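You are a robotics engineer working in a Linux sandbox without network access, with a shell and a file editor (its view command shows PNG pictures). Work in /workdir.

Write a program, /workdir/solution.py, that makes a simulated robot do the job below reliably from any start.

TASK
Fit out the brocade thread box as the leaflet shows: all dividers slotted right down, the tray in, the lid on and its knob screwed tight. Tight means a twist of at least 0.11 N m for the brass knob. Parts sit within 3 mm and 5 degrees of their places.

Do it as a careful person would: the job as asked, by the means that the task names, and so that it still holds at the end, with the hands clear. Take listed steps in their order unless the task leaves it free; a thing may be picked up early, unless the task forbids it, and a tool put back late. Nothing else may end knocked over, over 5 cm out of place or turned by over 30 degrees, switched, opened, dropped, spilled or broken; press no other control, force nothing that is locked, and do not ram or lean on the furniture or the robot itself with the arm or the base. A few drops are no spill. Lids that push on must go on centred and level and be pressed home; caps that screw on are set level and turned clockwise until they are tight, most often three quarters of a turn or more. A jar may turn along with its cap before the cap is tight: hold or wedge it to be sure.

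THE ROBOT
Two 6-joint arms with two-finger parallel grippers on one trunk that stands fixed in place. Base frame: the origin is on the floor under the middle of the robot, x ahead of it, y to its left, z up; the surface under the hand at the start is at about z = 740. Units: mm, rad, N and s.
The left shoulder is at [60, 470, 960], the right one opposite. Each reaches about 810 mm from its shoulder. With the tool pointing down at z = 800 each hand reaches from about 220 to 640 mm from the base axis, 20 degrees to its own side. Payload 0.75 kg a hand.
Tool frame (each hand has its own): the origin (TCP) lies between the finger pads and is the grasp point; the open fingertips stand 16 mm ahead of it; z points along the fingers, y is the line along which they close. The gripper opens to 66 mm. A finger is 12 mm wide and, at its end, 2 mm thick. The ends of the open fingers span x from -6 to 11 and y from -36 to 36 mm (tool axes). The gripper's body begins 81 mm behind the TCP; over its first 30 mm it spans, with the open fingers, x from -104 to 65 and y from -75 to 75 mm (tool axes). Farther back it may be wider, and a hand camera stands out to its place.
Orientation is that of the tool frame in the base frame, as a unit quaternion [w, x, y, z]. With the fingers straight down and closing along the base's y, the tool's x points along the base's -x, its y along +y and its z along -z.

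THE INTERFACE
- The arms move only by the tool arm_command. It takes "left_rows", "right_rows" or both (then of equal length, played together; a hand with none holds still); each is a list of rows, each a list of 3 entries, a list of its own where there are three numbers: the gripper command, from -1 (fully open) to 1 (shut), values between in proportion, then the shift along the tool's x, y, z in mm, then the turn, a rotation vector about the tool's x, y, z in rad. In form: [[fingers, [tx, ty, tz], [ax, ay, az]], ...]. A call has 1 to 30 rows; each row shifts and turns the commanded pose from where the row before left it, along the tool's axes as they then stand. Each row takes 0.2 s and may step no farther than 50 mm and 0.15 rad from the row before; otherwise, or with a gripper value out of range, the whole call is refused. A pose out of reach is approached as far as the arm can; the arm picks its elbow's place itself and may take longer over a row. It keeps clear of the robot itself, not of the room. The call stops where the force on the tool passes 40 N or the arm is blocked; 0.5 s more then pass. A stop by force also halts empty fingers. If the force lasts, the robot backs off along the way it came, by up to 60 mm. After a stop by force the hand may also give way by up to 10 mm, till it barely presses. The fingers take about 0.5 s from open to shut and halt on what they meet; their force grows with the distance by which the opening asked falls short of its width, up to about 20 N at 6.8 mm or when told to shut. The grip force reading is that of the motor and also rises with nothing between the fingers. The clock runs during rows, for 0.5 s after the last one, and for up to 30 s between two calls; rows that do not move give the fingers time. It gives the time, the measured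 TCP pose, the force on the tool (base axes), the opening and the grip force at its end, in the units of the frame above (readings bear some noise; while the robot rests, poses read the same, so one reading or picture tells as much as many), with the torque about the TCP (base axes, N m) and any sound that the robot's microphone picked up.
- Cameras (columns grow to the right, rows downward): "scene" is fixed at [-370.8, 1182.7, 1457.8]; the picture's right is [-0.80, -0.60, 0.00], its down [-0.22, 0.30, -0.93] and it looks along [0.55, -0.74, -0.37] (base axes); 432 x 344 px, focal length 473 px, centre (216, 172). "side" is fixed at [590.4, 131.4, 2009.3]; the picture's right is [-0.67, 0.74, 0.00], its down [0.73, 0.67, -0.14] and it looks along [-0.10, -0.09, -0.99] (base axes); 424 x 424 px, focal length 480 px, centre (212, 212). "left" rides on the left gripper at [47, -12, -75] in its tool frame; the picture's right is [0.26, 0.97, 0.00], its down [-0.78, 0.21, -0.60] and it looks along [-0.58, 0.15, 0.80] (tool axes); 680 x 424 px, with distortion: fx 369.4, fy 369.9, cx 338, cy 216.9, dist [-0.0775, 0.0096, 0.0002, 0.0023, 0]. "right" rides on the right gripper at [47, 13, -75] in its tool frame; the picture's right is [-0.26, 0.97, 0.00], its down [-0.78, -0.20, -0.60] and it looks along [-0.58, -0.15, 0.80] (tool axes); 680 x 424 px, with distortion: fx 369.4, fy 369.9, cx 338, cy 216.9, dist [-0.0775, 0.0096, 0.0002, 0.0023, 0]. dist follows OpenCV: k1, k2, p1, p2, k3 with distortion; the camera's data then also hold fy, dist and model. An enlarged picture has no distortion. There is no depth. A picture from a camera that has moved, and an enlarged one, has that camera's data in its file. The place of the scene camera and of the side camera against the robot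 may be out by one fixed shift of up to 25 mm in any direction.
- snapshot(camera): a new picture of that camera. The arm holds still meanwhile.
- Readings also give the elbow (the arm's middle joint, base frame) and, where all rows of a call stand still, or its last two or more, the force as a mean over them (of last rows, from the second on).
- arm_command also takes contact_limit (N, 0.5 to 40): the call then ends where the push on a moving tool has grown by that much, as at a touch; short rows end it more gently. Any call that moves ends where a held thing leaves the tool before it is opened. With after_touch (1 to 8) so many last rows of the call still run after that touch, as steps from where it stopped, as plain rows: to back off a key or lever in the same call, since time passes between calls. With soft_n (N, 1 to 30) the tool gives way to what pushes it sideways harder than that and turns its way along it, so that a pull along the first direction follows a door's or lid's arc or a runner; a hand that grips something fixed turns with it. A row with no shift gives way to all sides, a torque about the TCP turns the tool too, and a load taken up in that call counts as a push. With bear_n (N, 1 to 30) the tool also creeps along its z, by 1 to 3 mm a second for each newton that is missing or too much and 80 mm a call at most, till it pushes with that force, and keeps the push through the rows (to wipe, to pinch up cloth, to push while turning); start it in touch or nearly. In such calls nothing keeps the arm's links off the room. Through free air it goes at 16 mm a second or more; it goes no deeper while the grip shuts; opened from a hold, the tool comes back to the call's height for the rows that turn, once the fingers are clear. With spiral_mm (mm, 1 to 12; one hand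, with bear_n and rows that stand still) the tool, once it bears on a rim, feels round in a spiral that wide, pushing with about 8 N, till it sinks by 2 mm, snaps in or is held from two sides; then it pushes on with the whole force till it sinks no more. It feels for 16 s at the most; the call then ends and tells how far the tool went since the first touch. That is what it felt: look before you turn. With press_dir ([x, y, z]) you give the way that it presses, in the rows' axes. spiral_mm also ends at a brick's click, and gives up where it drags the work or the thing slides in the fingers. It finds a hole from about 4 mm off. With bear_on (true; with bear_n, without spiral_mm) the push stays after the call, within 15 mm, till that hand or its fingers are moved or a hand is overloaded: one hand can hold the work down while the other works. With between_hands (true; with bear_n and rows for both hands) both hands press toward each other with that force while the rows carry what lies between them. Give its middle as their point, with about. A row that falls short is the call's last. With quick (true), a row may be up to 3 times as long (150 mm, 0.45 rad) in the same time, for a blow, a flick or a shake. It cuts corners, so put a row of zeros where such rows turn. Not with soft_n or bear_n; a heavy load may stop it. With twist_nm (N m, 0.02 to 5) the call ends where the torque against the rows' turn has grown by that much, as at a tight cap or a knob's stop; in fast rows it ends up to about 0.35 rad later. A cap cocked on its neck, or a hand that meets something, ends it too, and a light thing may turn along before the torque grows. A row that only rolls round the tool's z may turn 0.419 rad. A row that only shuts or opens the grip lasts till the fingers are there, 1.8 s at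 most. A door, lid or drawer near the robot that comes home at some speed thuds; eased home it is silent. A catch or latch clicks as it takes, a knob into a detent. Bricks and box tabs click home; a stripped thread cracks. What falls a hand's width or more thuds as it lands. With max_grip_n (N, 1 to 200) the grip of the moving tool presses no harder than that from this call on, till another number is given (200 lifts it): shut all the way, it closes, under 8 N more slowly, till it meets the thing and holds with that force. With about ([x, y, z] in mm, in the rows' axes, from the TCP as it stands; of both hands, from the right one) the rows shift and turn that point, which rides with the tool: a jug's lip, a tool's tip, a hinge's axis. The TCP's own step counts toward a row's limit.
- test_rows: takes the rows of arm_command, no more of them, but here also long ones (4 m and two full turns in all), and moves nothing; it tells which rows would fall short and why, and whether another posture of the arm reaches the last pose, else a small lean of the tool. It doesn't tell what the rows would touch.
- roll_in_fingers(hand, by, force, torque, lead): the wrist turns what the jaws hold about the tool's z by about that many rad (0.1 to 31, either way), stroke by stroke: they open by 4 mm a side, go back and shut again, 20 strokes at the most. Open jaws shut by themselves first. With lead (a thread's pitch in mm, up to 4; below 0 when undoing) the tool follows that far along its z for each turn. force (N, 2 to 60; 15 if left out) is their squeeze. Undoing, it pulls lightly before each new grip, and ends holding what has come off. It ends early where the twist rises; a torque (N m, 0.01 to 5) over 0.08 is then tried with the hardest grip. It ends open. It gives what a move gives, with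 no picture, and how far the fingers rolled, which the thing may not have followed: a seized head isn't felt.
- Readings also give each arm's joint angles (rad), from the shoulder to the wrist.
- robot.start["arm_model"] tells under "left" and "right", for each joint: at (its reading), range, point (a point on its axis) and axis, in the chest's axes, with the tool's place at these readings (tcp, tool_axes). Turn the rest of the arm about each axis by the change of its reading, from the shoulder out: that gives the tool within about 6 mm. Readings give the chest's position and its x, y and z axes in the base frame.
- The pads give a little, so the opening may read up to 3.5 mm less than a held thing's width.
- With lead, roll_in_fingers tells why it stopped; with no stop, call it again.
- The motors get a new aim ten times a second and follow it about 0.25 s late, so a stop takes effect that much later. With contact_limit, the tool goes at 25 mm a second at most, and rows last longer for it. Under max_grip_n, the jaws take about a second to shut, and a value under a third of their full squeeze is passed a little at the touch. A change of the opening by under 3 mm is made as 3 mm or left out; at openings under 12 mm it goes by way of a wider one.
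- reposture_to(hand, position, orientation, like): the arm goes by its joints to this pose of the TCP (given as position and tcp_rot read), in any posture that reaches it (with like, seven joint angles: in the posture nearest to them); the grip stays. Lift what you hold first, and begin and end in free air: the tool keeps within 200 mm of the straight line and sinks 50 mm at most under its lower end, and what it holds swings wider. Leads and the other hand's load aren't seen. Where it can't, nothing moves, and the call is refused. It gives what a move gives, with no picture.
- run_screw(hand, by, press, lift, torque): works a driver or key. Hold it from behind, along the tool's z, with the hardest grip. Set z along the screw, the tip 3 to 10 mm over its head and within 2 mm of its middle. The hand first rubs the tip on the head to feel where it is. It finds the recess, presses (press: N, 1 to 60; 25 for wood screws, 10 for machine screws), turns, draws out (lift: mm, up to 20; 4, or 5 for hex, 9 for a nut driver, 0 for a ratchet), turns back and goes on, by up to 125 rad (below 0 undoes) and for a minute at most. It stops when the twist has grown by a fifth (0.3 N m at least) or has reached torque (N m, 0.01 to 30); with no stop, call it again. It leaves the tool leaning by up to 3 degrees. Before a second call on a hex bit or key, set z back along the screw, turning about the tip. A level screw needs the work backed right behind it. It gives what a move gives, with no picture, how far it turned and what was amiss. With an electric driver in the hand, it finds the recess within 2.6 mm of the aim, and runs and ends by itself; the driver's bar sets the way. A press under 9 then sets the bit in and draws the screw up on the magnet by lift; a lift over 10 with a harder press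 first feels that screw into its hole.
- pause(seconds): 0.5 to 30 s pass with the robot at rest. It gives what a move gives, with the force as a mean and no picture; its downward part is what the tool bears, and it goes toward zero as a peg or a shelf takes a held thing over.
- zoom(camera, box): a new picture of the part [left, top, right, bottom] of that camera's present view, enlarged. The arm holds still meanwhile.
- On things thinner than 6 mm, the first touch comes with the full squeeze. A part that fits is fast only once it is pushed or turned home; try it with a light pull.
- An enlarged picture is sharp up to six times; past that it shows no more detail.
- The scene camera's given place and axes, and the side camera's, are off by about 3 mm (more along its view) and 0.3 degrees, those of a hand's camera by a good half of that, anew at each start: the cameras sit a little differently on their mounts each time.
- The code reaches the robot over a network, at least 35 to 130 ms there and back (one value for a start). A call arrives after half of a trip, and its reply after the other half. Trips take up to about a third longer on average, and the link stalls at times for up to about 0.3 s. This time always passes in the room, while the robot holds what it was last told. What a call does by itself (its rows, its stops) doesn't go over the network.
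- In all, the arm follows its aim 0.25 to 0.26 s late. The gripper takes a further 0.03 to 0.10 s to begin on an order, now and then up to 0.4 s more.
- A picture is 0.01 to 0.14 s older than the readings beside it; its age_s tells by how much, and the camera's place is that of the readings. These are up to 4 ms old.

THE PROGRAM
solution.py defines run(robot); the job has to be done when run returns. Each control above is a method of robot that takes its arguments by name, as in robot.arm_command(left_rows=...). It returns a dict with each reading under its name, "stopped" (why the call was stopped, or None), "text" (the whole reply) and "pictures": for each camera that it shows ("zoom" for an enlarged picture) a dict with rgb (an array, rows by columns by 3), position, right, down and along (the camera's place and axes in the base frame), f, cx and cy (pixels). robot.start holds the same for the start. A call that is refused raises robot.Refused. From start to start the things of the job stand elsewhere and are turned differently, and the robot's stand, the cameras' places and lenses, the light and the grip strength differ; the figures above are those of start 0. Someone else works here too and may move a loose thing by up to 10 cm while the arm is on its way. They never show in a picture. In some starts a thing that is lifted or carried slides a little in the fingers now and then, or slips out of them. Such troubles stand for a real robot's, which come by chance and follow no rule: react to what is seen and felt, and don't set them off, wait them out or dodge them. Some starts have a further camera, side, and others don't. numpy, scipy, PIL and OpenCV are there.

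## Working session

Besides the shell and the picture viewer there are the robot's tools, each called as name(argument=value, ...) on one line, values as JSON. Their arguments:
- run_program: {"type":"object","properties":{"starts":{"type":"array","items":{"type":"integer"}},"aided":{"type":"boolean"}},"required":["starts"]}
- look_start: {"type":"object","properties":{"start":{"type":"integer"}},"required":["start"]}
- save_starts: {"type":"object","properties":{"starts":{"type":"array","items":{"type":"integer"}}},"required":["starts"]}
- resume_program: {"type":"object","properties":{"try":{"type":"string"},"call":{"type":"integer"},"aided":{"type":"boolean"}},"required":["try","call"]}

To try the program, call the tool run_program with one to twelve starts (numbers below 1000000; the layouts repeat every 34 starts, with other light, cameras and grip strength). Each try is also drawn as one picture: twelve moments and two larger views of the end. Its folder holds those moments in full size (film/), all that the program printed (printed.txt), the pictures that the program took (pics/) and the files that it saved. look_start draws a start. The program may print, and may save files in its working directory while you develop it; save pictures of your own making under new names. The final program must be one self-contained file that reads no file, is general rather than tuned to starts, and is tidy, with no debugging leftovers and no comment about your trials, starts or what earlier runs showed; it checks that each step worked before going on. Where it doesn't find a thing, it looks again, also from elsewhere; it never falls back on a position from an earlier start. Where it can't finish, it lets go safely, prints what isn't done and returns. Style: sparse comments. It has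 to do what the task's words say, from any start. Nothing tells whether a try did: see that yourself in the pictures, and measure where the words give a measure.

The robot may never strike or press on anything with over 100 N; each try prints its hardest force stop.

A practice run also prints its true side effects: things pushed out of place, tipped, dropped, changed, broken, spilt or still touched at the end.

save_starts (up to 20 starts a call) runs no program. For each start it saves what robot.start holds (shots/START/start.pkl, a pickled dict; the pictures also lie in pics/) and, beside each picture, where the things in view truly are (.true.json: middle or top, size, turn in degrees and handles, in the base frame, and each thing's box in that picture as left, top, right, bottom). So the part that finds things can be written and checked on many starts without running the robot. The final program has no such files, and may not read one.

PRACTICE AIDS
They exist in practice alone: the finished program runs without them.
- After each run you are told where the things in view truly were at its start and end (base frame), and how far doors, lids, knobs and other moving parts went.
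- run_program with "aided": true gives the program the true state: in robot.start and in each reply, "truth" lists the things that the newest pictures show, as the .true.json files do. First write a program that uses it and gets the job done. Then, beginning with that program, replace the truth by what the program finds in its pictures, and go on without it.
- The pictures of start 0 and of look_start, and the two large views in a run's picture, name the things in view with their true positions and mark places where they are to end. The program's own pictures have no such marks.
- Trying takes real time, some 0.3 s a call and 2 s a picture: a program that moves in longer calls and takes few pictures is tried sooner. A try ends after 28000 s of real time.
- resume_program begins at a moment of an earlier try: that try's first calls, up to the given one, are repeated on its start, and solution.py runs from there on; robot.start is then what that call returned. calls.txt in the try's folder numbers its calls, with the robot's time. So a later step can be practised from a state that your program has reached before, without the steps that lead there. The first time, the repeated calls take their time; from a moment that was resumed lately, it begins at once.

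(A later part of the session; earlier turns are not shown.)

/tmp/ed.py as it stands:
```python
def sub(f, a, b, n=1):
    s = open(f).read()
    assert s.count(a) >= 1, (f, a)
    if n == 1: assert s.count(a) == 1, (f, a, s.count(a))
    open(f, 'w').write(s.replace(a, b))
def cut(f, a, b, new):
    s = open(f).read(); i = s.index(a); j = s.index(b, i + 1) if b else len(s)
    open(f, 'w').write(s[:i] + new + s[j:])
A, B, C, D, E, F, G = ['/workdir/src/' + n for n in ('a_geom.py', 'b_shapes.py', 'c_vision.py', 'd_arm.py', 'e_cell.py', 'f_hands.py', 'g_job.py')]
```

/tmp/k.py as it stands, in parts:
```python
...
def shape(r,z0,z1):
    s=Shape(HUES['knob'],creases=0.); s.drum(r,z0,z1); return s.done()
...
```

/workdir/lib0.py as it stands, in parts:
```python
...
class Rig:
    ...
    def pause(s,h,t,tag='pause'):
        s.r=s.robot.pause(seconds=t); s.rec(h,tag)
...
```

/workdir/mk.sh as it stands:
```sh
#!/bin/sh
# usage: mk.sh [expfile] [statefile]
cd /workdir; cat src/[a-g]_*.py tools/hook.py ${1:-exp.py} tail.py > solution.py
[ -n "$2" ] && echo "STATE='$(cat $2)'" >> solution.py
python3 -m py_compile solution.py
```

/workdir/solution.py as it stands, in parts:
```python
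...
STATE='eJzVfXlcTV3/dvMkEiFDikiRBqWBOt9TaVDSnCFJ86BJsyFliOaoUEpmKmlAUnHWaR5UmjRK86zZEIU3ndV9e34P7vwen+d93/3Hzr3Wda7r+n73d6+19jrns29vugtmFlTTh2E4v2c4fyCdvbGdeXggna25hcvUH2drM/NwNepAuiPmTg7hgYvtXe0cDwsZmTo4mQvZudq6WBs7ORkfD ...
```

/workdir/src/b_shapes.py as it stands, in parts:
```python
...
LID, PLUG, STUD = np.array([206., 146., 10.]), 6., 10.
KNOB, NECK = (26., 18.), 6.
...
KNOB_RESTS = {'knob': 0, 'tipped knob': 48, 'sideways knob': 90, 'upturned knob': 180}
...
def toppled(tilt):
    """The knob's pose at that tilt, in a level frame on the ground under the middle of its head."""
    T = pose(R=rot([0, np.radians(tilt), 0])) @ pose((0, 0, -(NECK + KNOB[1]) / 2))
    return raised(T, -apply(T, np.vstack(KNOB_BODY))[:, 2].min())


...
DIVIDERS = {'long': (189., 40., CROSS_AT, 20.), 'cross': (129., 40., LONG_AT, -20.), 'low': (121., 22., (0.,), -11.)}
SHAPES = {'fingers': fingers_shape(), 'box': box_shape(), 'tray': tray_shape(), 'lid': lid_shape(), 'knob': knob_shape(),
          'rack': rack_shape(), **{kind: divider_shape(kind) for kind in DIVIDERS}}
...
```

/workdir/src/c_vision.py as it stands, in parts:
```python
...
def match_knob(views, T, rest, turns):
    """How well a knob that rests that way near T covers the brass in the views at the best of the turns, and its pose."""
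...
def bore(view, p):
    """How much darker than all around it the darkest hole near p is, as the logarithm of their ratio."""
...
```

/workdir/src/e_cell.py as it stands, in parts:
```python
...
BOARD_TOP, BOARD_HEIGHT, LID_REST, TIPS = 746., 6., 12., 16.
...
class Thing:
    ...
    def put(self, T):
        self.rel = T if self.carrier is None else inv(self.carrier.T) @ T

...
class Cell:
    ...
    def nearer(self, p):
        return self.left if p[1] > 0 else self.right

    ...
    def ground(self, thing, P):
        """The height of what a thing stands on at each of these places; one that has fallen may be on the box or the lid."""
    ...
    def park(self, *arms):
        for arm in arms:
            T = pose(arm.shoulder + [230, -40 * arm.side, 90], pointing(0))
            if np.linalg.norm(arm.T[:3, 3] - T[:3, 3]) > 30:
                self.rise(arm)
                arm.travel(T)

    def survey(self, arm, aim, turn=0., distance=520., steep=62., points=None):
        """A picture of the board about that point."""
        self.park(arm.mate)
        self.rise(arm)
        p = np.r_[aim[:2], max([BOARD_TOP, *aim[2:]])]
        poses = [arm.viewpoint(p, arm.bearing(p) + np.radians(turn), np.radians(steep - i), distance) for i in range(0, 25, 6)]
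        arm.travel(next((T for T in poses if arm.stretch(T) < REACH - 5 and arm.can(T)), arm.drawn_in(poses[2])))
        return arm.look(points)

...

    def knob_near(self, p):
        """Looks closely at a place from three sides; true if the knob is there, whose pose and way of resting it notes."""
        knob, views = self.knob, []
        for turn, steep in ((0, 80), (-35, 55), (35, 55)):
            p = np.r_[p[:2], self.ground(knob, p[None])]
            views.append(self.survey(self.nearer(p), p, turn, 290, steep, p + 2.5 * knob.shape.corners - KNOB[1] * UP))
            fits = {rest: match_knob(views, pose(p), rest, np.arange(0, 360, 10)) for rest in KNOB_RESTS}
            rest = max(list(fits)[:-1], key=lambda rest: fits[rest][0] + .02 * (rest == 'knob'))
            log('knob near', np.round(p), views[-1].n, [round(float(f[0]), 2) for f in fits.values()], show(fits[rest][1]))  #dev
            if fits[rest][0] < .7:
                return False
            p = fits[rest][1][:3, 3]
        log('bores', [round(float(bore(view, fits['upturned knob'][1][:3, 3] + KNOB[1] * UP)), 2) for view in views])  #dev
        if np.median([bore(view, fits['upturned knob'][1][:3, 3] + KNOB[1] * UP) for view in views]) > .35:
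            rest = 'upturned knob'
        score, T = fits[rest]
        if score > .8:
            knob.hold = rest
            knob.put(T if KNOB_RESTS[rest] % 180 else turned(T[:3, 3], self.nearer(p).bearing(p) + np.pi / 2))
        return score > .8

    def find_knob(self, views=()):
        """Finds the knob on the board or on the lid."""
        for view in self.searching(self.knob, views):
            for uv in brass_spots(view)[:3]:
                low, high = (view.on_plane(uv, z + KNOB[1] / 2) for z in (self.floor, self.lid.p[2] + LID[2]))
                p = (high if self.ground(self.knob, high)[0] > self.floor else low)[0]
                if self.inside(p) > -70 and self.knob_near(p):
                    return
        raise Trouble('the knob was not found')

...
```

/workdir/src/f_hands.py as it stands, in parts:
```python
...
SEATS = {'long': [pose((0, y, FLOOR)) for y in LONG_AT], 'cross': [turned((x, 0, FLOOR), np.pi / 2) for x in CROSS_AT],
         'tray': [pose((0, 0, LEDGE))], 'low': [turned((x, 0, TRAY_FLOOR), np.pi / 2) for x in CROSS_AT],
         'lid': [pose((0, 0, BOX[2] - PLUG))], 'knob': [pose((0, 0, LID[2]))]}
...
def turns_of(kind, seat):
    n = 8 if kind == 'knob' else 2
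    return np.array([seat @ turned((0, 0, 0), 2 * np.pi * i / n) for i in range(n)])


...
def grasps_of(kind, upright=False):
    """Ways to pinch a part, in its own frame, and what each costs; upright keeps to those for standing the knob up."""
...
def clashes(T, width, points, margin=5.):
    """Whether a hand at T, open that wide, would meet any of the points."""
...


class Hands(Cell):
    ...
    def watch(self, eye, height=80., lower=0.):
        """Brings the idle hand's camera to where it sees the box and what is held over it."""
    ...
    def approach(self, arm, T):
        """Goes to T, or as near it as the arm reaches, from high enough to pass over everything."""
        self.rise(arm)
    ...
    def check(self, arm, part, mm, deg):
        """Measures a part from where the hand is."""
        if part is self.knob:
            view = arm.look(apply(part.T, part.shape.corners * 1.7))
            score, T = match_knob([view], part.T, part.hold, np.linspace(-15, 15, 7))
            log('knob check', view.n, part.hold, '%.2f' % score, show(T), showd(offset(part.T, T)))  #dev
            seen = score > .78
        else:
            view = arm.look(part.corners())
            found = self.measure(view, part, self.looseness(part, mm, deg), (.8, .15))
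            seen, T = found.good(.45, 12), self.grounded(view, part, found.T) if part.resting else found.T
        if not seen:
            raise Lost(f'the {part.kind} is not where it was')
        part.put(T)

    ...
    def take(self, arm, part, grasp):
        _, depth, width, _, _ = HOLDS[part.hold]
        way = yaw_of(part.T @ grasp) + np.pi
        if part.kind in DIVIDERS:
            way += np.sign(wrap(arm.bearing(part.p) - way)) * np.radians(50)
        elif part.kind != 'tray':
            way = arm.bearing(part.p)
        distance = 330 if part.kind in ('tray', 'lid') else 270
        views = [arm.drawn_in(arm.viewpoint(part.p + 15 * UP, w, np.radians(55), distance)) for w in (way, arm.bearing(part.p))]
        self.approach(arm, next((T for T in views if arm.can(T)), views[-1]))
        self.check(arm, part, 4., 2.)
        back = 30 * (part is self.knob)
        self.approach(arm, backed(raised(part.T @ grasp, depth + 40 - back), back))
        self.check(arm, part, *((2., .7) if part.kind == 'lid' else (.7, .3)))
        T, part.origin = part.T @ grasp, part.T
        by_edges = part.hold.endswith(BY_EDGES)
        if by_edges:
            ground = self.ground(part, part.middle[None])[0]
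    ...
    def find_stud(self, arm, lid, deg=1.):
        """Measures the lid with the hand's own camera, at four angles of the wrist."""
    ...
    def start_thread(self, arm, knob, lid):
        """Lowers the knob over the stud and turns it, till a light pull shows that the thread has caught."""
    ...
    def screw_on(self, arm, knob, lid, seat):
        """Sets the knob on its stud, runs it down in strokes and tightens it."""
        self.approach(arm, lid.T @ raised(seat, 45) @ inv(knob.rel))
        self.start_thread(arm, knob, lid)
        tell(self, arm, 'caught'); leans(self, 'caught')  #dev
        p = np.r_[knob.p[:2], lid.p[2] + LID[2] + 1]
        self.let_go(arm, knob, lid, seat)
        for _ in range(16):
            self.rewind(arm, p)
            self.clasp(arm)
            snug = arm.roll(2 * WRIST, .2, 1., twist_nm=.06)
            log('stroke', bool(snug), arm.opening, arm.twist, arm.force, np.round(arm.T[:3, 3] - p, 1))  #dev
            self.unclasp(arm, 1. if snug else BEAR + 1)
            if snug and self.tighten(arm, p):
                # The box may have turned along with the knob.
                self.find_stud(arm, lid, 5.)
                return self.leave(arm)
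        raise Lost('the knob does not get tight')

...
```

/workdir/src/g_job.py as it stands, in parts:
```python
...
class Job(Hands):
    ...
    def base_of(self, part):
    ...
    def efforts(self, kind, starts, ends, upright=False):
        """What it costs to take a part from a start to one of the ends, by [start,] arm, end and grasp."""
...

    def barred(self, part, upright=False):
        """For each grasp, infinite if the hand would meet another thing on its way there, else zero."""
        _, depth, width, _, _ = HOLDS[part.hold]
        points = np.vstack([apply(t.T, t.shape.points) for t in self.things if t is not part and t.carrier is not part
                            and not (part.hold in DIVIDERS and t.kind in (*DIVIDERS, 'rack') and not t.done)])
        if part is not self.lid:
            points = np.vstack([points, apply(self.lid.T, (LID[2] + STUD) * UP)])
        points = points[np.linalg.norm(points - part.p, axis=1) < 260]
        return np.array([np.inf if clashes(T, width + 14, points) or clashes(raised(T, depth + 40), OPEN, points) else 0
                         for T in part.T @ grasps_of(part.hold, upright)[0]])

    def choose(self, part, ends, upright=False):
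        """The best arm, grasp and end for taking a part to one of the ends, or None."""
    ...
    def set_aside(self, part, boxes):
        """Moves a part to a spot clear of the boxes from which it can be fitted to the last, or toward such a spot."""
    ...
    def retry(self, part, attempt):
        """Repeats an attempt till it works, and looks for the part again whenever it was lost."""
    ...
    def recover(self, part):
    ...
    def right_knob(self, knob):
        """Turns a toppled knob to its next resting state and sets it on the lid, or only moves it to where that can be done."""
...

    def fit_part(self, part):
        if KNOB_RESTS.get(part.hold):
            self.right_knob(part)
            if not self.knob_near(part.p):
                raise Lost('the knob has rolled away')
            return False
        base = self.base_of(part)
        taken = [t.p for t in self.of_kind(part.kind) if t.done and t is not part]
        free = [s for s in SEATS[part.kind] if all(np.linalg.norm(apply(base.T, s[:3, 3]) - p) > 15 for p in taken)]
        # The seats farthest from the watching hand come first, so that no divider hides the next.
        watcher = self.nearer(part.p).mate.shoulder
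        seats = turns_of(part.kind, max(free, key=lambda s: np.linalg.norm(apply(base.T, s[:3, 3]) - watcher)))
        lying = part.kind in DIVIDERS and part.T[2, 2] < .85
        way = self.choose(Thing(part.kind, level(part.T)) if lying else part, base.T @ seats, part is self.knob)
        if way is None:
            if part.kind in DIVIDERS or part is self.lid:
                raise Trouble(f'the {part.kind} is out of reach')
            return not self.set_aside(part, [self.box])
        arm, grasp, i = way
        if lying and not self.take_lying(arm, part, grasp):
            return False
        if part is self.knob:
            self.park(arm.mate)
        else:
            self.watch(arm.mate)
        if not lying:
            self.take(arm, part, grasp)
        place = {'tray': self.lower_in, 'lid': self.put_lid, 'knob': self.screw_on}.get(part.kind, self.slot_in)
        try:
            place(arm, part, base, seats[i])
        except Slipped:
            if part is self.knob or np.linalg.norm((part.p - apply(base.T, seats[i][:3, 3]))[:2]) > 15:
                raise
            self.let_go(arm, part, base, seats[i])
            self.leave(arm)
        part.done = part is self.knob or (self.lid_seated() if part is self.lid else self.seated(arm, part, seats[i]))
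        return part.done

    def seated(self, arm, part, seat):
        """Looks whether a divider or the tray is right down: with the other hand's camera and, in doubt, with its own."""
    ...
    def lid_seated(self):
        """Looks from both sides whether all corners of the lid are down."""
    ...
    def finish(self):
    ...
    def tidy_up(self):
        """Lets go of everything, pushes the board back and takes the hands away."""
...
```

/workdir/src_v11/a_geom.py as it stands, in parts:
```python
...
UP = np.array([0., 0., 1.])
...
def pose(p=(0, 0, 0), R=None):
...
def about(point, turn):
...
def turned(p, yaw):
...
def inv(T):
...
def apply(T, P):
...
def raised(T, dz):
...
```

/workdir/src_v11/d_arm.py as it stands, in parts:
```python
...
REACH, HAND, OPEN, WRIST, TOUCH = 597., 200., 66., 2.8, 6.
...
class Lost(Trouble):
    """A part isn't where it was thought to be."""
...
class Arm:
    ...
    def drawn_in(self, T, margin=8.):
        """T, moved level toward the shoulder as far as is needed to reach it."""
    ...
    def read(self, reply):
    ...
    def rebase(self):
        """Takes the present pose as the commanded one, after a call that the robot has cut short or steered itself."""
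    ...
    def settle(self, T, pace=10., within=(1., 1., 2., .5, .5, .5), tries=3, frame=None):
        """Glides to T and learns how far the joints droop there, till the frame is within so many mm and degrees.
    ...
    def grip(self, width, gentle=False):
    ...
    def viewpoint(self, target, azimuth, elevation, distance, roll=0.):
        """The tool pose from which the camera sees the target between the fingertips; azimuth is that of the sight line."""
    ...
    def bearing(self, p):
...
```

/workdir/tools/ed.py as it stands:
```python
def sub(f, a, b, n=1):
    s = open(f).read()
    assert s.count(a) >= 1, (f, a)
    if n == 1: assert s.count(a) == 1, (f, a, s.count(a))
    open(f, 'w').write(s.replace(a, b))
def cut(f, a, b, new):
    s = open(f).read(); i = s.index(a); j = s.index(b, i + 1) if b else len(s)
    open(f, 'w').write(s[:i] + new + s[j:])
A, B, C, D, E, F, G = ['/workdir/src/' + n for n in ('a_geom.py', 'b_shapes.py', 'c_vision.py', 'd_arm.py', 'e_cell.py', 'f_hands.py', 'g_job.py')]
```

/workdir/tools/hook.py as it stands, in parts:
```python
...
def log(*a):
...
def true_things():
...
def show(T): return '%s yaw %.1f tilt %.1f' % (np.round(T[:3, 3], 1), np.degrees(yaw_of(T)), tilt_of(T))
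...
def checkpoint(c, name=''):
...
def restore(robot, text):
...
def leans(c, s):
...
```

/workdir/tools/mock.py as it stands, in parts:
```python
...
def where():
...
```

```bash
cd /workdir && for f in runs/0[3-6]*/log.txt; do awk -v f=$f '/CHECKPOINT/{cp=$NF} / LOST /{ if (cp=="knob") print f, $0, "| prev:", prev} !/  fit |settle|TEXT|STOPPED/{prev=substr($0,1,100)}' $f; done | cut -c1-240
```

```text
runs/033_start104/log.txt 1004.0 c484 LOST the knob did not start on its stud | prev:  987.6 c477 started [ 1.2 -4.1  8. ] [   0.5   -2.  -162.5] [0.6 0.1 5.8]
runs/033_start109/log.txt 1068.0 c518 LOST a part slipped out of the right hand | prev: 1066.0 c517 borne [2.5 2.4 9.2] [ -0.7  -1.5 154.2] [ 1.   1.8 10.4]
runs/038_start141/log.txt 1138.8 c547 LOST the knob did not start on its stud | prev: 1117.4 c537 knob at [ 1.4 -2.8  1.7] [-0.6  1.9  4.4] 24.8
runs/038_start142/log.txt 1190.3 c580 LOST the knob did not start on its stud | prev: 1160.3 c567 knob at [ 2.5 -3.8 -1.2] [ 0.7 -2.2  3.5] 23.0
runs/038_start146/log.txt 1013.0 c493 LOST the knob is not where it was | prev: 1004.2 c489 ===== knob left cost 1.4 lean 0
runs/044_start149/log.txt 1092.1 c553 LOST the knob is not where it was | prev: 1079.2 c546 ===== knob left cost 1.1 lean 0
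runs/049_start162/log.txt 1152.8 c584 LOST a part slipped out of the left hand | prev: 1150.3 c582 pinch 24.6 [0.8 0.5 0.1] [-0.4  0.2 -0.1]
runs/065_start165/log.txt 1255.0 c621 LOST a part slipped out of the right hand | prev: 1245.3 c615 pinch 24.1 [0.3 0.7 0.3] [-0.2 -0.   0. ]
runs/065_start169/log.txt 1104.3 c571 LOST a part slipped out of the right hand | prev: 1094.0 c565 pinch 25.1 [-0.   0.8 -0.6] [-0.1  0.2  0.2]
```

```bash
cd /workdir && cat > /tmp/e3.py <<'EOF'
exec(open('/workdir/tools/ed.py').read())
sub(E, "p = np.r_[aim[:2], max([BOARD_TOP, *aim[2:]])]", "p = np.r_[aim[:2], BOARD_TOP if points is None else points[:, 2].mean()]")
cut(E, '    def knob_near(self, p):', '    def find_knob(', '''    def knob_near(self, p):
        """Looks closely at a place from three sides; true if the knob is there, whose pose and way of resting it notes."""
        knob, views, turns = self.knob, [], np.arange(0, 360, 10)
        for turn, steep in ((0, 80), (-35, 55), (35, 55)):
            p = np.r_[p[:2], self.ground(knob, p[None])]
            view = self.survey(self.nearer(p), p, turn, 290, steep, p + 2.5 * knob.shape.corners - 14 * UP)
            score, T = max((match_knob([view], pose(p), rest, turns) for rest in KNOB_RESTS), key=lambda f: f[0])
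            log('knob near', np.round(p), view.n, round(score, 2), show(T))  #dev
            if score > .8:
                views, p = views + [view], T[:3, 3]
            elif not views:
                return False
        fits = {rest: match_knob(views, pose(p), rest, turns) for rest in KNOB_RESTS}
        hole = np.median([bore(view, fits['upturned knob'][1][:3, 3] + KNOB[1] * UP) for view in views])
        merits = {'knob': .02, 'upturned knob': 1 if hole > .15 else -1}
        knob.hold = max(fits, key=lambda rest: fits[rest][0] + merits.get(rest, 0))
        T = fits[knob.hold][1]
        log('KNOB IS', knob.hold, show(T), [round(float(f[0]), 2) for f in fits.values()], round(hole, 2), [(a['centre'], a['tilt'], a['yaw']) for k, _, a in true_things() if k == 'knob'])  #dev
        knob.put(T if KNOB_RESTS[knob.hold] % 180 else turned(T[:3, 3], self.nearer(p).bearing(p) + np.pi / 2))
        return True

''')
sub(F, '''        distance = 330 if part.kind in ('tray', 'lid') else 270
        views = [arm.drawn_in(arm.viewpoint(part.p + 15 * UP, w, np.radians(55), distance)) for w in (way, arm.bearing(part.p))]
''', '''        distance, steep = 330 if part.kind in ('tray', 'lid') else 270, np.radians(67 if part is self.knob else 55)
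        views = [arm.drawn_in(arm.viewpoint(part.p + 15 * UP, w, steep, distance)) for w in (way, arm.bearing(part.p))]
''')
sub(F, '''        """Sets the knob on its stud, runs it down in strokes and tightens it."""
        self.approach(arm, lid.T @ raised(seat, 45) @ inv(knob.rel))
        self.start_thread(arm, knob, lid)
''', '''        """Sets the knob on its stud, unless it was left there, runs it down in strokes and tightens it."""
        if knob.carrier is arm:
            self.start_thread(arm, knob, lid)
        else:
            self.find_stud(arm, lid)
            knob.put(lid.T @ seat)
''')
sub(G, '''        if part is not self.lid:
            points = np.vstack([points, apply(self.lid.T''', '''        if not self.at_stud(part):
            points = np.vstack([points, apply(self.lid.T''')
sub(G, '''    def barred(self, part, upright=False):''', '''    def at_stud(self, part):
        return np.linalg.norm((part.p - self.lid.p)[:2]) < 9

    def barred(self, part, upright=False):''')
cut(G, '    def fit_part(self, part):', '        base = self.base_of(part)\n        taken', '''    def fit_knob(self, knob):
        if KNOB_RESTS[knob.hold]:
            self.right_knob(knob)
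            if not self.knob_near(knob.p):
                raise Lost('the knob has rolled away')
            return False
        lid, seats = self.lid, turns_of('knob', SEATS['knob'][0])
        way = self.choose(knob, lid.T @ seats, True)
        if way is None:
            return not self.set_aside(knob, [self.box])
        arm, grasp, i = way
        self.park(arm.mate)
        if not self.at_stud(knob):
            self.take(arm, knob, grasp)
        self.approach(arm, lid.T @ raised(seats[i], 45) @ grasp)
        self.screw_on(arm, knob, lid, seats[i])
        knob.done = True
        return True

    def fit_part(self, part):
        if part is self.knob:
            return self.fit_knob(part)
''')
sub(G, "base.T @ seats, part is self.knob)", "base.T @ seats)")
sub(G, '''            if part.kind in DIVIDERS or part is self.lid:
                raise Trouble''', '''            if part is not self.tray:
                raise Trouble''')
sub(G, '''        if part is self.knob:
            self.park(arm.mate)
        else:
            self.watch(arm.mate)
''', '''        self.watch(arm.mate)
''')
sub(G, ", 'lid': self.put_lid, 'knob': self.screw_on}", ", 'lid': self.put_lid}")
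sub(G, "if part is self.knob or np.linalg.norm((part.p - apply(base.T", "if np.linalg.norm((part.p - apply(base.T")
sub(G, "part.done = part is self.knob or (self.lid_seated() if part is self.lid else self.seated(arm, part, seats[i]))", "part.done = self.lid_seated() if part is self.lid else self.seated(arm, part, seats[i])")
EOF
python3 /tmp/e3.py; cat > exp_right.py <<'EOF'
def main(robot):
    c = restore(robot, STATE)
    for a in c.arms: a.__dict__.setdefault('gentle', False); a.read(robot.start); a.rebase(); a.width = OPEN
    for t in c.things: t.shape = SHAPES[t.kind]
    c.recover(c.knob)
    c.finish()
    c.tidy_up()
    leans(c, 'tidied')
EOF
./mk.sh exp_right.py runs/065_start169/state0533.b64; cat tail.py
```

```text
def run(robot):
    try: main(Spy(robot))
    except Exception as e:
        log(_tb.format_exc()); print('EXC',repr(e))
```

resume_program(try="065_start169", call=571, aided=true)

```text
start 169: the program ran to its end; ended at 1592 s after 252 calls; force stops 0; side effects: none; picture: runs/074_start169/film.png
truly, at the start (base frame, mm): low divider middle [315.0, 250.0, 757.0], turned -90.0 degrees; cross divider middle [355.0, 250.0, 766.0], turned -90.0 degrees; low divider middle [395.0, 250.0, 757.0], turned -90.0 degrees; cross divider middle [435.0, 250.0, 766.0], turned -90.0 degrees; long divider middle [475.0, 250.0, 766.0], turned -90.0 degrees; low divider middle [515.0, 250.0, 757.0], turned -90.0 degrees; cross divider middle [555.0, 250.0, 766.0], turned -90.0 degrees; long divider middle [595.0, 250.0, 766.0], turned -90.0 degrees; lift-out tray middle [349.0, -290.0, 759.0], turned -69.0 degrees; brocade lid middle [545.0, -270.0, 768.0], turned -92.0 degrees; brass knob middle [301.0, -143.0,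 755.0], turned 19.0 degrees; brocade thread box middle [475.0, -10.0, 785.0], turned -90.0 degrees; cartonnage board middle [455.0, -10.0, 749.0], turned -90.0 degrees
truly, at the end (base frame, mm): brocade lid middle [345.0, 17.0, 828.0], turned -115.0 degrees; brass knob middle [345.0, 17.0, 838.0], turned 36.0 degrees
```

```bash
cd /workdir && grep -v "  fit \|settle" runs/074_start169/log.txt | cut -c1-250 | head -90; cat runs/074_start169/printed.txt
```

```text
1113.0 c539 knob near [342.  -7. 827.] 94 0.89 [338.3  -6.2 827.2] yaw -100.0 tilt 0.0
1116.8 c542 knob near [338.  -6. 827.] 95 0.8 [337.9  -5.1 827.2] yaw -100.0 tilt 0.0
1121.7 c545 knob near [338.  -5. 827.] 96 0.92 [338.3  -7.5 827.2] yaw -100.0 tilt 0.0
1121.7 c545 KNOB IS sideways knob [338.2  -6.2 827.2] yaw -100.0 tilt 0.0 [0.77, 0.79, 0.87, 0.78] -0.82 [([344.0, -1.0, 842.0], 90, -5.0)]
1121.7 c545 CHECKPOINT 545 knob
1121.7 c546 LEANS knob [] [] [] [] [0]
1121.7 c546 ===== knob right cost 3.4 lean 0
1126.2 c549 knob check 97 sideways knob 0.86 [338.3  -5.8 827.2] yaw -100.0 tilt 0.0 [-0.5 -0.   0. ] [0. 0. 0.]
1129.4 c552 knob check 98 sideways knob 0.90 [338.8  -6.2 827.2] yaw -95.0 tilt 0.0 [0.3 0.6 0. ] [0. 0. 5.]
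1141.9 c557 at grasp [-0.  -0.2 -1.3] [0.1 0.  0.1]
1142.9 c558 shut 24.5 [1.  0.9 0.2]
1145.6 c559 lift 24.5 [-0.  -0.1  0.5] [-0.2  0.3  0.2] [-3.  -4.  -0.9]
1162.2 c569 knob near [284. -26. 827.] 99 0.9 [282.7 -26.3 827.2] yaw -150.0 tilt 0.0
1166.2 c572 knob near [283. -26. 827.] 100 0.96 [282.8 -26.8 827.2] yaw -150.0 tilt 0.0
1171.1 c575 knob near [283. -27. 827.] 101 0.89 [283.4 -26.2 827.2] yaw -150.0 tilt 0.0
1171.1 c575 KNOB IS sideways knob [283.  -26.4 827.2] yaw -150.0 tilt 0.0 [0.77, 0.77, 0.92, 0.78] -0.95 [([291.0, -22.0, 842.0], 90, -60.0)]
1171.1 c575 ===== knob left cost 65.3 lean 36
1182.1 c579 knob check 102 sideways knob 0.94 [282.8 -27.3 827.2] yaw -150.0 tilt 0.0 [0.5 0.6 0. ] [0. 0. 0.]
1187.4 c582 knob check 103 sideways knob 0.93 [283.8 -27.  827.2] yaw -150.0 tilt 0.0 [-1.   0.2  0. ] [0. 0. 0.]
1199.9 c587 at grasp [-0.4  0.8 -0.2] [-0.2 -0.1 -0.2]
1200.8 c588 shut 24.4 [ 0.4 -0.6 -0.3]
1203.6 c589 lift 24.4 [-0.7 -0.5  1.6] [0.3 0.2 0.3] [-0.6  2.9 -1.6]
1228.4 c600 knob near [398.  51. 827.] 104 0.93 [398.7  52.6 827.2] yaw 20.0 tilt 0.0
1232.2 c603 knob near [399.  53. 827.] 105 0.91 [397.1  55.5 827.2] yaw 90.0 tilt 0.0
1237.0 c606 knob near [397.  56. 827.] 106 0.95 [397.1  52.5 827.2] yaw 0.0 tilt 0.0
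1237.0 c606 KNOB IS knob [397.3  52.5 827.2] yaw 0.0 tilt 0.0 [0.92, 0.91, 0.86, 0.91] -0.13 [([401.0, 56.0, 838.0], 0, 165.0)]
1237.0 c606 ===== knob left cost 0.7 lean 0
1241.8 c609 knob check 107 knob 0.95 [396.9  51.9 827.2] yaw 38.9 tilt 0.0 [-0.7 -0.2  0. ] [0. 0. 0.]
1244.8 c612 knob check 108 knob 0.97 [397.7  52.2 827.2] yaw 38.9 tilt 0.0 [ 0.8 -0.3  0. ] [0. 0. 0.]
1259.7 c618 at grasp [-0.4 -0.2 -0.1] [-0.  0.  0.]
1260.6 c619 shut 25.0 [ 2.2 -2.7 -0.5]
1263.2 c620 lift 25.0 [-1.8  0.2  1.3] [-0.  -0.1  0.1] [ 3.8 -5.  -0.4]
1283.6 c630 KNOB stood [-17.9  30.6   0.1] t0.4 [-1.6  3.5  0. ] 25.0 true (array([-18.,  29.,  10.]), 0, [345.0, 18.0, 828.0], 0)
1291.9 c635 pinch 25.0 [-0.   0.1 -0.8] [-0.  -0.3 -0.2]
1297.7 c639 pinch 25.0 [ 0.4  0.2 -0.5] [-0.2  0.1 -0.2]
1335.9 c662 KNOB over [ 0.1 -0.9 12.2] t0.4 [ 2.3 -2.8 -0.9] 24.5 true (array([ 1., -1., 22.]), 1, [344.0, 18.0, 828.0], 0)
1340.2 c665 KNOB down [ 0.3 -0.4  6.5] t0.3 [-1.7  1.5 -1.9] 24.5 true (array([ 0.,  0., 16.]), 0, [345.0, 18.0, 828.0], 0)
1347.7 c668 KNOB turned [ 0.6 -0.3  5.9] t0.6 [ 1.1 -1.5  1.5] 24.5 true (array([ 0.,  0., 16.]), 0, [345.0, 18.0, 828.0], 0)
1353.8 c673 tug 174 lift 1.8 [0.04 0.16 1.27] [ 0.4 -0.3 -3. ]
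1358.4 c676 KNOB caught [0.1 0.2 6. ] t0.3 [-2.   3.6 -2.2] 24.5 true (array([ 0.,  0., 16.]), 0, [344.0, 18.0, 828.0], 0)
1358.4 c677 LEANS caught [] [] [] [] [0]
1374.0 c684 stroke False 24.4 0.01 [-0.1  1.1  3.7] [ 0.6 -0.7 21.2]
1401.3 c695 stroke False 24.9 0.06 [-0.8  0.3 -0.4] [ 1.1 -1.4 21.8]
1428.2 c704 stroke False 24.8 0.03 [-1.5  1.   1.6] [-0.3 -0.5 20.3]
1457.0 c714 stroke False 24.4 0.06 [-0.5  0.9  1.9] [ 0.9 -1.1 21. ]
1474.0 c721 stroke False 24.8 0.0 [-3.1  5.6  1.7] [ 0.1 -1.8 22. ]
1503.0 c731 stroke False 24.8 0.06 [-0.7  2.2  2.1] [-0.1 -0.7 21.2]
1518.6 c738 STOPPED arm_command stopped in row 12 (left hand): the torque grew by the amount asked; the commanded pose is now the measured one
1518.6 c738 stroke True 24.6 -0.15 [0.1 0.1 0.7] [ 2.3 -1.5 22.6]
1541.0 c757 tighten [0.02, 0.02, 0.01] [0.12 0.16 0.13 0.19 0.2  0.18 0.21 0.21]
1587.0 c782 LID? [-0.2  2.3] [339.9  11.3 741.4] yaw 64.6 tilt 0.0 [340.7  13.9 743.9] yaw 64.4 tilt 0.0
1587.0 c782 CHECKPOINT 782 end
1587.0 c783 LEANS end [] [] [] [] [0]
1592.4 c785 LEANS tidied [] [] [] [] [0]
```

View /workdir/runs/074_start169/film.png

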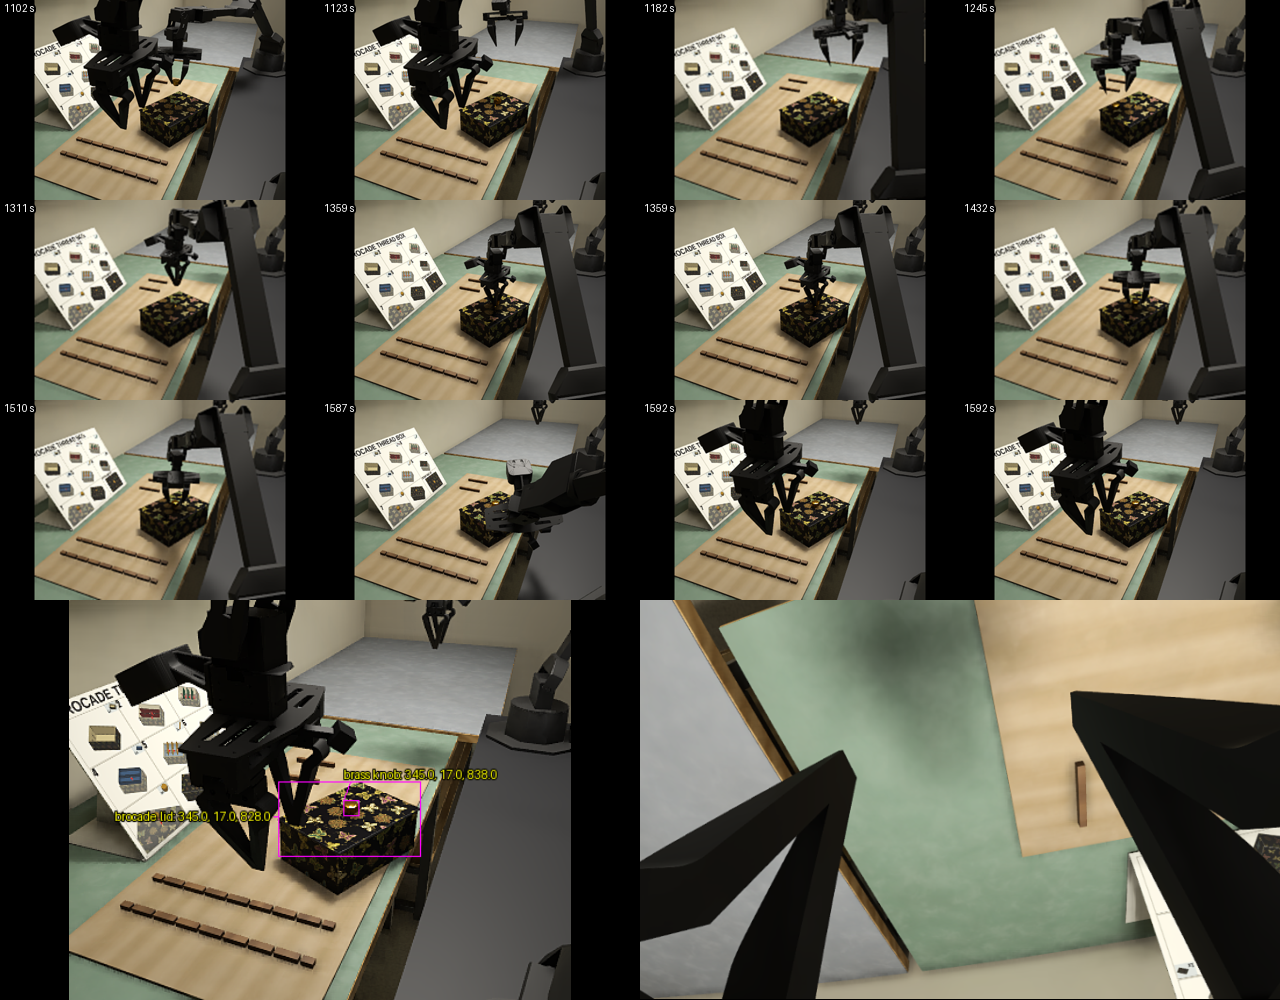

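```bash
cd /workdir && python3 - <<'EOF'
exec(open('/workdir/tools/ed.py').read())
sub(E, "            if score > .8:\n", "            if score > .75:\n")
EOF
cat > exp_kdrop.py <<'EOF'
def ktruth(c):
    for cam in ('scene', 'right', 'left'):
        t = [a for a in c.robot.snapshot(camera=cam).get('truth') or [] if a['name'] == 'brass knob']
        if t: return t[0]['centre'], t[0]['tilt']
def upright(c):
    def attempt():
        if KNOB_RESTS[c.knob.hold]: return c.fit_knob(c.knob)
        return True
    c.retry(c.knob, attempt)
def main(robot):
    c = restore(robot, STATE); knob = c.knob
    for a in c.arms: a.__dict__.setdefault('gentle', False); a.read(robot.start); a.rebase(); a.width = OPEN
    for t in c.things: t.shape = SHAPES[t.kind]
    c.recover(knob)
    for p, h, yaw, lean in DROPS:
        p = apply(c.lid.T, (*p[:2], LID[2])) if len(p) > 2 else np.r_[p, c.floor]
        ends = np.array([raised(turned(p, np.radians(yaw) + k * np.pi / 6) @ about((0, 0, 12), (0, np.radians(lean), 0)), h) for k in range(12)])
        way = c.choose(knob, ends)
        if way is None:
            log('no way'); continue
        arm, grasp, i = way
        c.park(arm.mate); c.take(arm, knob, grasp)
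        c.approach(arm, ends[i] @ grasp)
        arm.grip(40); robot.pause(seconds=2)
        log('DROPPED from', knob.hold, p, h, lean, ktruth(c))
        c.recover(knob)
        if knob.hold != 'knob':
            upright(c)
        log('UPRIGHT', ktruth(c))
        checkpoint(c, 'upright')
    c.finish()
    c.tidy_up()
DROPS = [((330, -170), 10, 0, -70), ((330, 190), 4, 0, 50), ((400, -200), 130, 0, 20), ((0, 0, 0), 10, 0, 0)]
EOF
./mk.sh exp_kdrop.py runs/065_start169/state0533.b64
```

```text
(no output)
```

resume_program(try="065_start169", call=571, aided=true)

```text
start 169: the program ran to its end; ended at 1151 s after 27 calls; force stops 1, the hardest at 52 N; side effects: tbox knob is still touched; tbox lid is still touched; picture: runs/075_start169/film.png
truly, at the start (base frame, mm): low divider middle [315.0, 250.0, 757.0], turned -90.0 degrees; cross divider middle [355.0, 250.0, 766.0], turned -90.0 degrees; low divider middle [395.0, 250.0, 757.0], turned -90.0 degrees; cross divider middle [435.0, 250.0, 766.0], turned -90.0 degrees; long divider middle [475.0, 250.0, 766.0], turned -90.0 degrees; low divider middle [515.0, 250.0, 757.0], turned -90.0 degrees; cross divider middle [555.0, 250.0, 766.0], turned -90.0 degrees; long divider middle [595.0, 250.0, 766.0], turned -90.0 degrees; lift-out tray middle [349.0, -290.0, 759.0], turned -69.0 degrees; brocade lid middle [545.0, -270.0, 768.0], turned -92.0 degrees; brass knob middle [301.0, -143.0, 755.0], turned 19.0 degrees; brocade thread box middle [475.0, -10.0, 785.0], turned -90.0 degrees; cartonnage board middle [455.0, -10.0, 749.0], turned -90.0 degrees
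truly, at the end (base frame, mm): brocade lid middle [348.0, 29.0, 828.0], turned -114.0 degrees; brass knob middle [348.0, -154.0, 886.0], turned 106.0 degrees; brocade thread box middle [348.0, 27.0, 785.0], turned -114.0 degrees; cartonnage board middle [459.0, -10.0, 749.0], turned -91.0 degrees; thread box leaflet middle [773.0, -38.0, 873.0], turned -89.0 degrees
EXC Trouble('the right arm was stopped: stopped in row 18 (right hand): the force on the tool passed its limit at 52 N (the readings are from after the stop); the commanded pose is now the measured one')
```

```bash
cd /workdir && grep -v "  fit " runs/075_start169/log.txt | cut -c1-250 | head -50; tail -8 runs/075_start169/calls.txt | cut -c1-200
```

```text
1113.0 c539 knob near [343.  -6. 827.] 94 0.89 [338.4  -6.3 827.2] yaw -100.0 tilt 0.0
1116.8 c542 knob near [338.  -6. 827.] 95 0.8 [338.   -5.3 827.2] yaw -100.0 tilt 0.0
1121.7 c545 knob near [338.  -5. 827.] 96 0.93 [338.6  -7.5 827.2] yaw -100.0 tilt 0.0
1121.7 c545 KNOB IS sideways knob [338.3  -6.4 827.2] yaw -100.0 tilt 0.0 [0.78, 0.79, 0.87, 0.79] -0.8 [([344.0, -1.0, 842.0], 90, -5.0)]
1121.7 c545 ===== knob right cost 5.8 lean 0
1126.0 c548 knob check 97 sideways knob 0.86 [338.8  -5.9 827.2] yaw -105.0 tilt 0.0 [-0.6  0.3  0. ] [ 0.  0. -5.]
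1129.2 c551 knob check 98 sideways knob 0.91 [338.8  -6.  827.2] yaw -95.0 tilt 0.0 [0.1 0.  0. ] [ 0.  0. 10.]
1133.5 c553    settle 0 [1.3 2.3 7.1] [ 0.9 -0.7  0.3] [1.2 4.4 0. ]
1136.0 c554    settle 1 [-0.6  0.2  2.9] [-0.2 -0.1  0.2] [-2.7 -4.4 -0.8]
1138.7 c555    settle 2 [1.4 0.1 1.5] [0.4 0.2 0. ] [-0.2  0.7  0.6]
1141.8 c556    settle 0 [0.9 0.8 0.9] [0.1 0.  0.1] [1.9 2.5 0.5]
1141.8 c556 at grasp [-0.9 -0.9 -0.9] [-0.  -0.1 -0.1]
1142.8 c557 shut 24.5 [2.5 4.3 2.3]
1145.5 c558 lift 24.5 [-0.5 -1.1  0.3] [-0.   0.3  0.2] [-2.4 -4.8 -1.1]
1150.8 c560 STOPPED arm_command stopped in row 18 (right hand): the force on the tool passed its limit at 52 N (the readings are from after the stop); the commanded pose is now the measured one
1150.8 c560 Traceback (most recent call last):
  File "solution.py", line 2443, in run
    try: main(Spy(robot))
         ~~~~^^^^^^^^^^^^
  File "solution.py", line 2431, in main
    c.approach(arm, ends[i] @ grasp)
    ~~~~~~~~~~^^^^^^^^^^^^^^^^^^^^^^
  File "solution.py", line 1400, in approach
    arm.travel(*[arm.drawn_in(raised(T, z)) for z in heights])
    ~~~~~~~~~~^^^^^^^^^^^^^^^^^^^^^^^^^^^^^^^^^^^^^^^^^^^^^^^^
  File "solution.py", line 831, in travel
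    raise Trouble(f'the {self.name} arm was stopped: {stopped}')
<run_path>.Trouble: the right arm was stopped: stopped in row 18 (right hand): the force on the tool passed its limit at 52 N (the readings are from after the stop); the commanded pose is now the measured one

591 1133.5 s arm_command
592 1136.0 s arm_command
593 1138.7 s arm_command
594 1141.8 s arm_command
595 1142.8 s arm_command
596 1145.5 s arm_command
597 1146.7 s arm_command
598 1150.8 s arm_command
```

View /workdir/runs/075_start169/film.png

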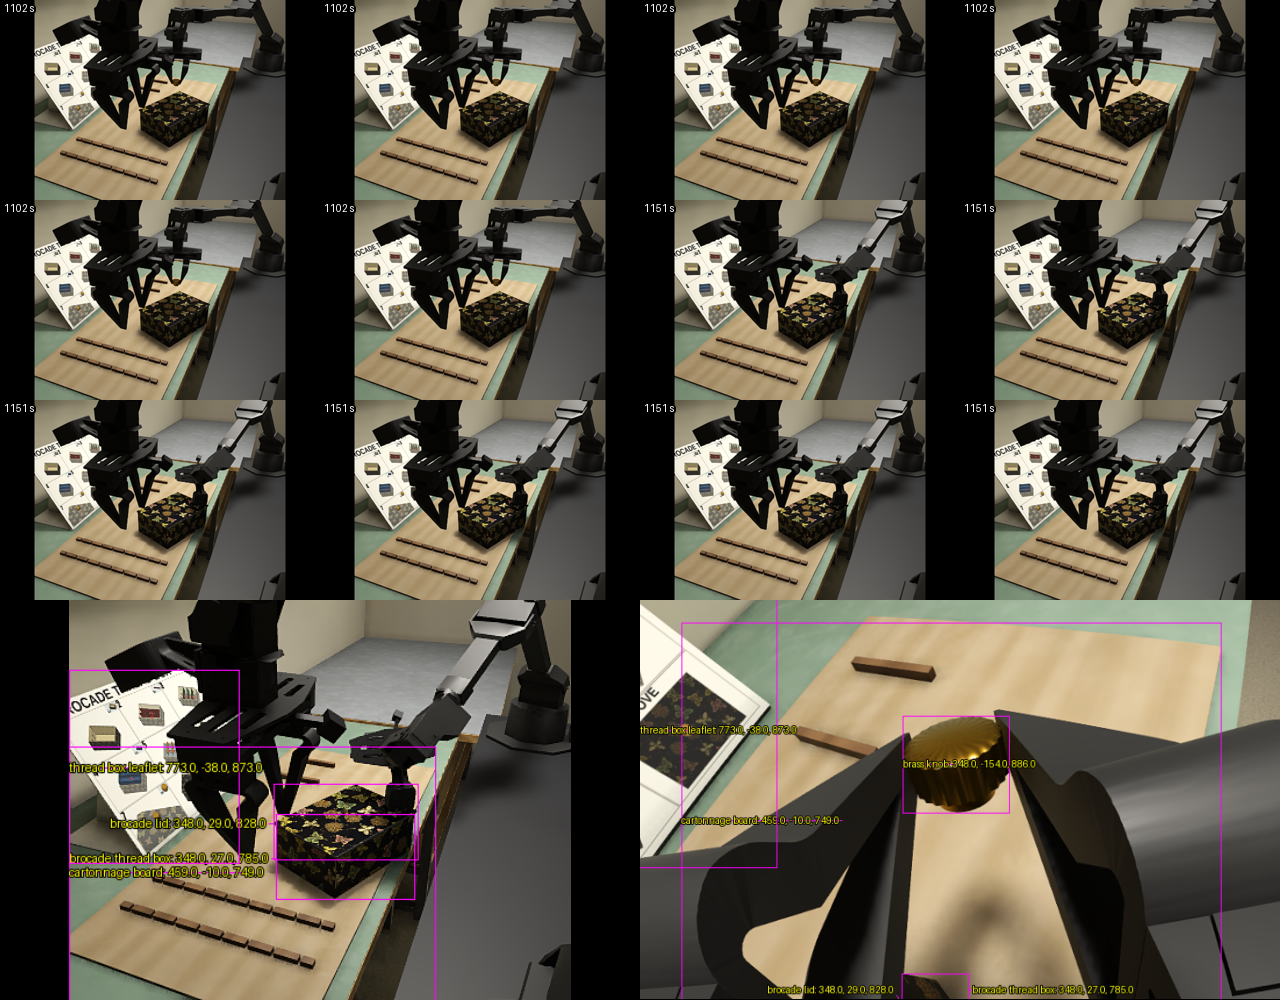

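```bash
cd /workdir && python3 - <<'EOF'
s = open('exp_kdrop.py').read()
s = s[:s.index('    for p, h, yaw, lean in DROPS:')] + '''    for p, h, rest in DROPS:
        p = apply(c.lid.T, (*p[:2], LID[2])) if len(p) > 2 else np.r_[p, c.floor]
        turn = toppled(rest) @ inv(toppled(KNOB_RESTS[knob.hold]))
        ends = np.array([raised(turned(p, k * np.pi / 6) @ turn, h) for k in range(12)])
        grasps, costs = grasps_of(knob.hold)
        costs = c.efforts(knob.hold, knob.T, ends) + c.barred(knob)
        pts = np.vstack([apply(t.T, t.shape.points) for t in (c.box, c.lid, c.rack)])
        ok = np.array([[(E @ g)[2, 2] < -.78 and not clashes(E @ g, 45, pts) for g in grasps] for E in ends])
        costs = costs + np.where(ok, 0, np.inf)
        if not np.isfinite(costs).any():
            log('no way'); continue
        a, i, g = np.unravel_index(costs.argmin(), costs.shape); arm, grasp = c.arms[a], grasps[g]
        c.park(arm.mate); c.take(arm, knob, grasp)
        c.approach(arm, raised(ends[i] @ grasp, 30)); arm.settle(ends[i] @ grasp)
        arm.grip(40); robot.pause(seconds=2)
        log('DROPPED from', knob.hold, p, h, rest, ktruth(c))
        c.recover(knob)
        upright(c)
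        log('UPRIGHT', ktruth(c))
        checkpoint(c, 'upright')
    c.finish()
    c.tidy_up()
DROPS = [((330, -190), 3, 48), ((340, -220), 130, 30), ((0, 0, 0), 12, 0)]
'''
open('exp_kdrop.py', 'w').write(s)
EOF
./mk.sh exp_kdrop.py runs/065_start169/state0533.b64
```

```text
(no output)
```

resume_program(try="065_start169", call=571, aided=true)

```text
start 169: the program ran to its end; ended at 1150 s after 27 calls; force stops 0; side effects: none; picture: runs/076_start169/film.png
truly, at the start (base frame, mm): low divider middle [315.0, 250.0, 757.0], turned -90.0 degrees; cross divider middle [355.0, 250.0, 766.0], turned -90.0 degrees; low divider middle [395.0, 250.0, 757.0], turned -90.0 degrees; cross divider middle [435.0, 250.0, 766.0], turned -90.0 degrees; long divider middle [475.0, 250.0, 766.0], turned -90.0 degrees; low divider middle [515.0, 250.0, 757.0], turned -90.0 degrees; cross divider middle [555.0, 250.0, 766.0], turned -90.0 degrees; long divider middle [595.0, 250.0, 766.0], turned -90.0 degrees; lift-out tray middle [349.0, -290.0, 759.0], turned -69.0 degrees; brocade lid middle [545.0, -270.0, 768.0], turned -92.0 degrees; brass knob middle [301.0, -143.0, 755.0], turned 19.0 degrees; brocade thread box middle [475.0, -10.0, 785.0], turned -90.0 degrees; cartonnage board middle [455.0, -10.0, 749.0], turned -90.0 degrees
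truly, at the end (base frame, mm): brocade lid middle [345.0, 18.0, 828.0], turned -114.0 degrees; brass knob middle [394.0, -98.0, 755.0], turned -100.0 degrees; brocade thread box middle [345.0, 17.0, 785.0], turned -114.0 degrees; cartonnage board middle [459.0, -10.0, 749.0], turned -91.0 degrees; thread box leaflet middle [773.0, -38.0, 873.0], turned -89.0 degrees
EXC Slipped('a part slipped out of the right hand')
```

```bash
cd /workdir && tail -2 runs/076_start169/calls.txt; python3 - <<'EOF'
s = open('exp_kdrop.py').read()
s = s.replace('''        c.park(arm.mate); c.take(arm, knob, grasp)
        c.approach(arm, raised(ends[i] @ grasp, 30)); arm.settle(ends[i] @ grasp)
        arm.grip(40); robot.pause(seconds=2)
''', '''        try:
            c.park(arm.mate); c.take(arm, knob, grasp)
            c.approach(arm, raised(ends[i] @ grasp, 30)); arm.settle(ends[i] @ grasp)
        except Lost as e: log('LOST', e)
        arm.grip(40); robot.pause(seconds=2)
''').replace('''    c.recover(knob)
    for p, h''', '''    c.recover(knob); upright(c)
    for p, h''')
open('exp_kdrop.py', 'w').write(s)
EOF
./mk.sh exp_kdrop.py runs/065_start169/state0533.b64
```

```text
597 1146.5 s arm_command
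598 1150.2 s arm_command
```

resume_program(try="076_start169", call=598, aided=true)

```text
start 169: the program ran to its end; ended at 1926 s after 413 calls; force stops 0; side effects: none; picture: runs/077_start169/film.png
truly, at the start (base frame, mm): low divider middle [315.0, 250.0, 757.0], turned -90.0 degrees; cross divider middle [355.0, 250.0, 766.0], turned -90.0 degrees; low divider middle [395.0, 250.0, 757.0], turned -90.0 degrees; cross divider middle [435.0, 250.0, 766.0], turned -90.0 degrees; long divider middle [475.0, 250.0, 766.0], turned -90.0 degrees; low divider middle [515.0, 250.0, 757.0], turned -90.0 degrees; cross divider middle [555.0, 250.0, 766.0], turned -90.0 degrees; long divider middle [595.0, 250.0, 766.0], turned -90.0 degrees; lift-out tray middle [349.0, -290.0, 759.0], turned -69.0 degrees; brocade lid middle [545.0, -270.0, 768.0], turned -92.0 degrees; brass knob middle [301.0, -143.0, 755.0], turned 19.0 degrees; brocade thread box middle [475.0, -10.0, 785.0], turned -90.0 degrees; cartonnage board middle [455.0, -10.0, 749.0], turned -90.0 degrees
truly, at the end (base frame, mm): brocade lid middle [345.0, 16.0, 828.0], turned -116.0 degrees; brass knob middle [345.0, 16.0, 838.0], turned -170.0 degrees
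```

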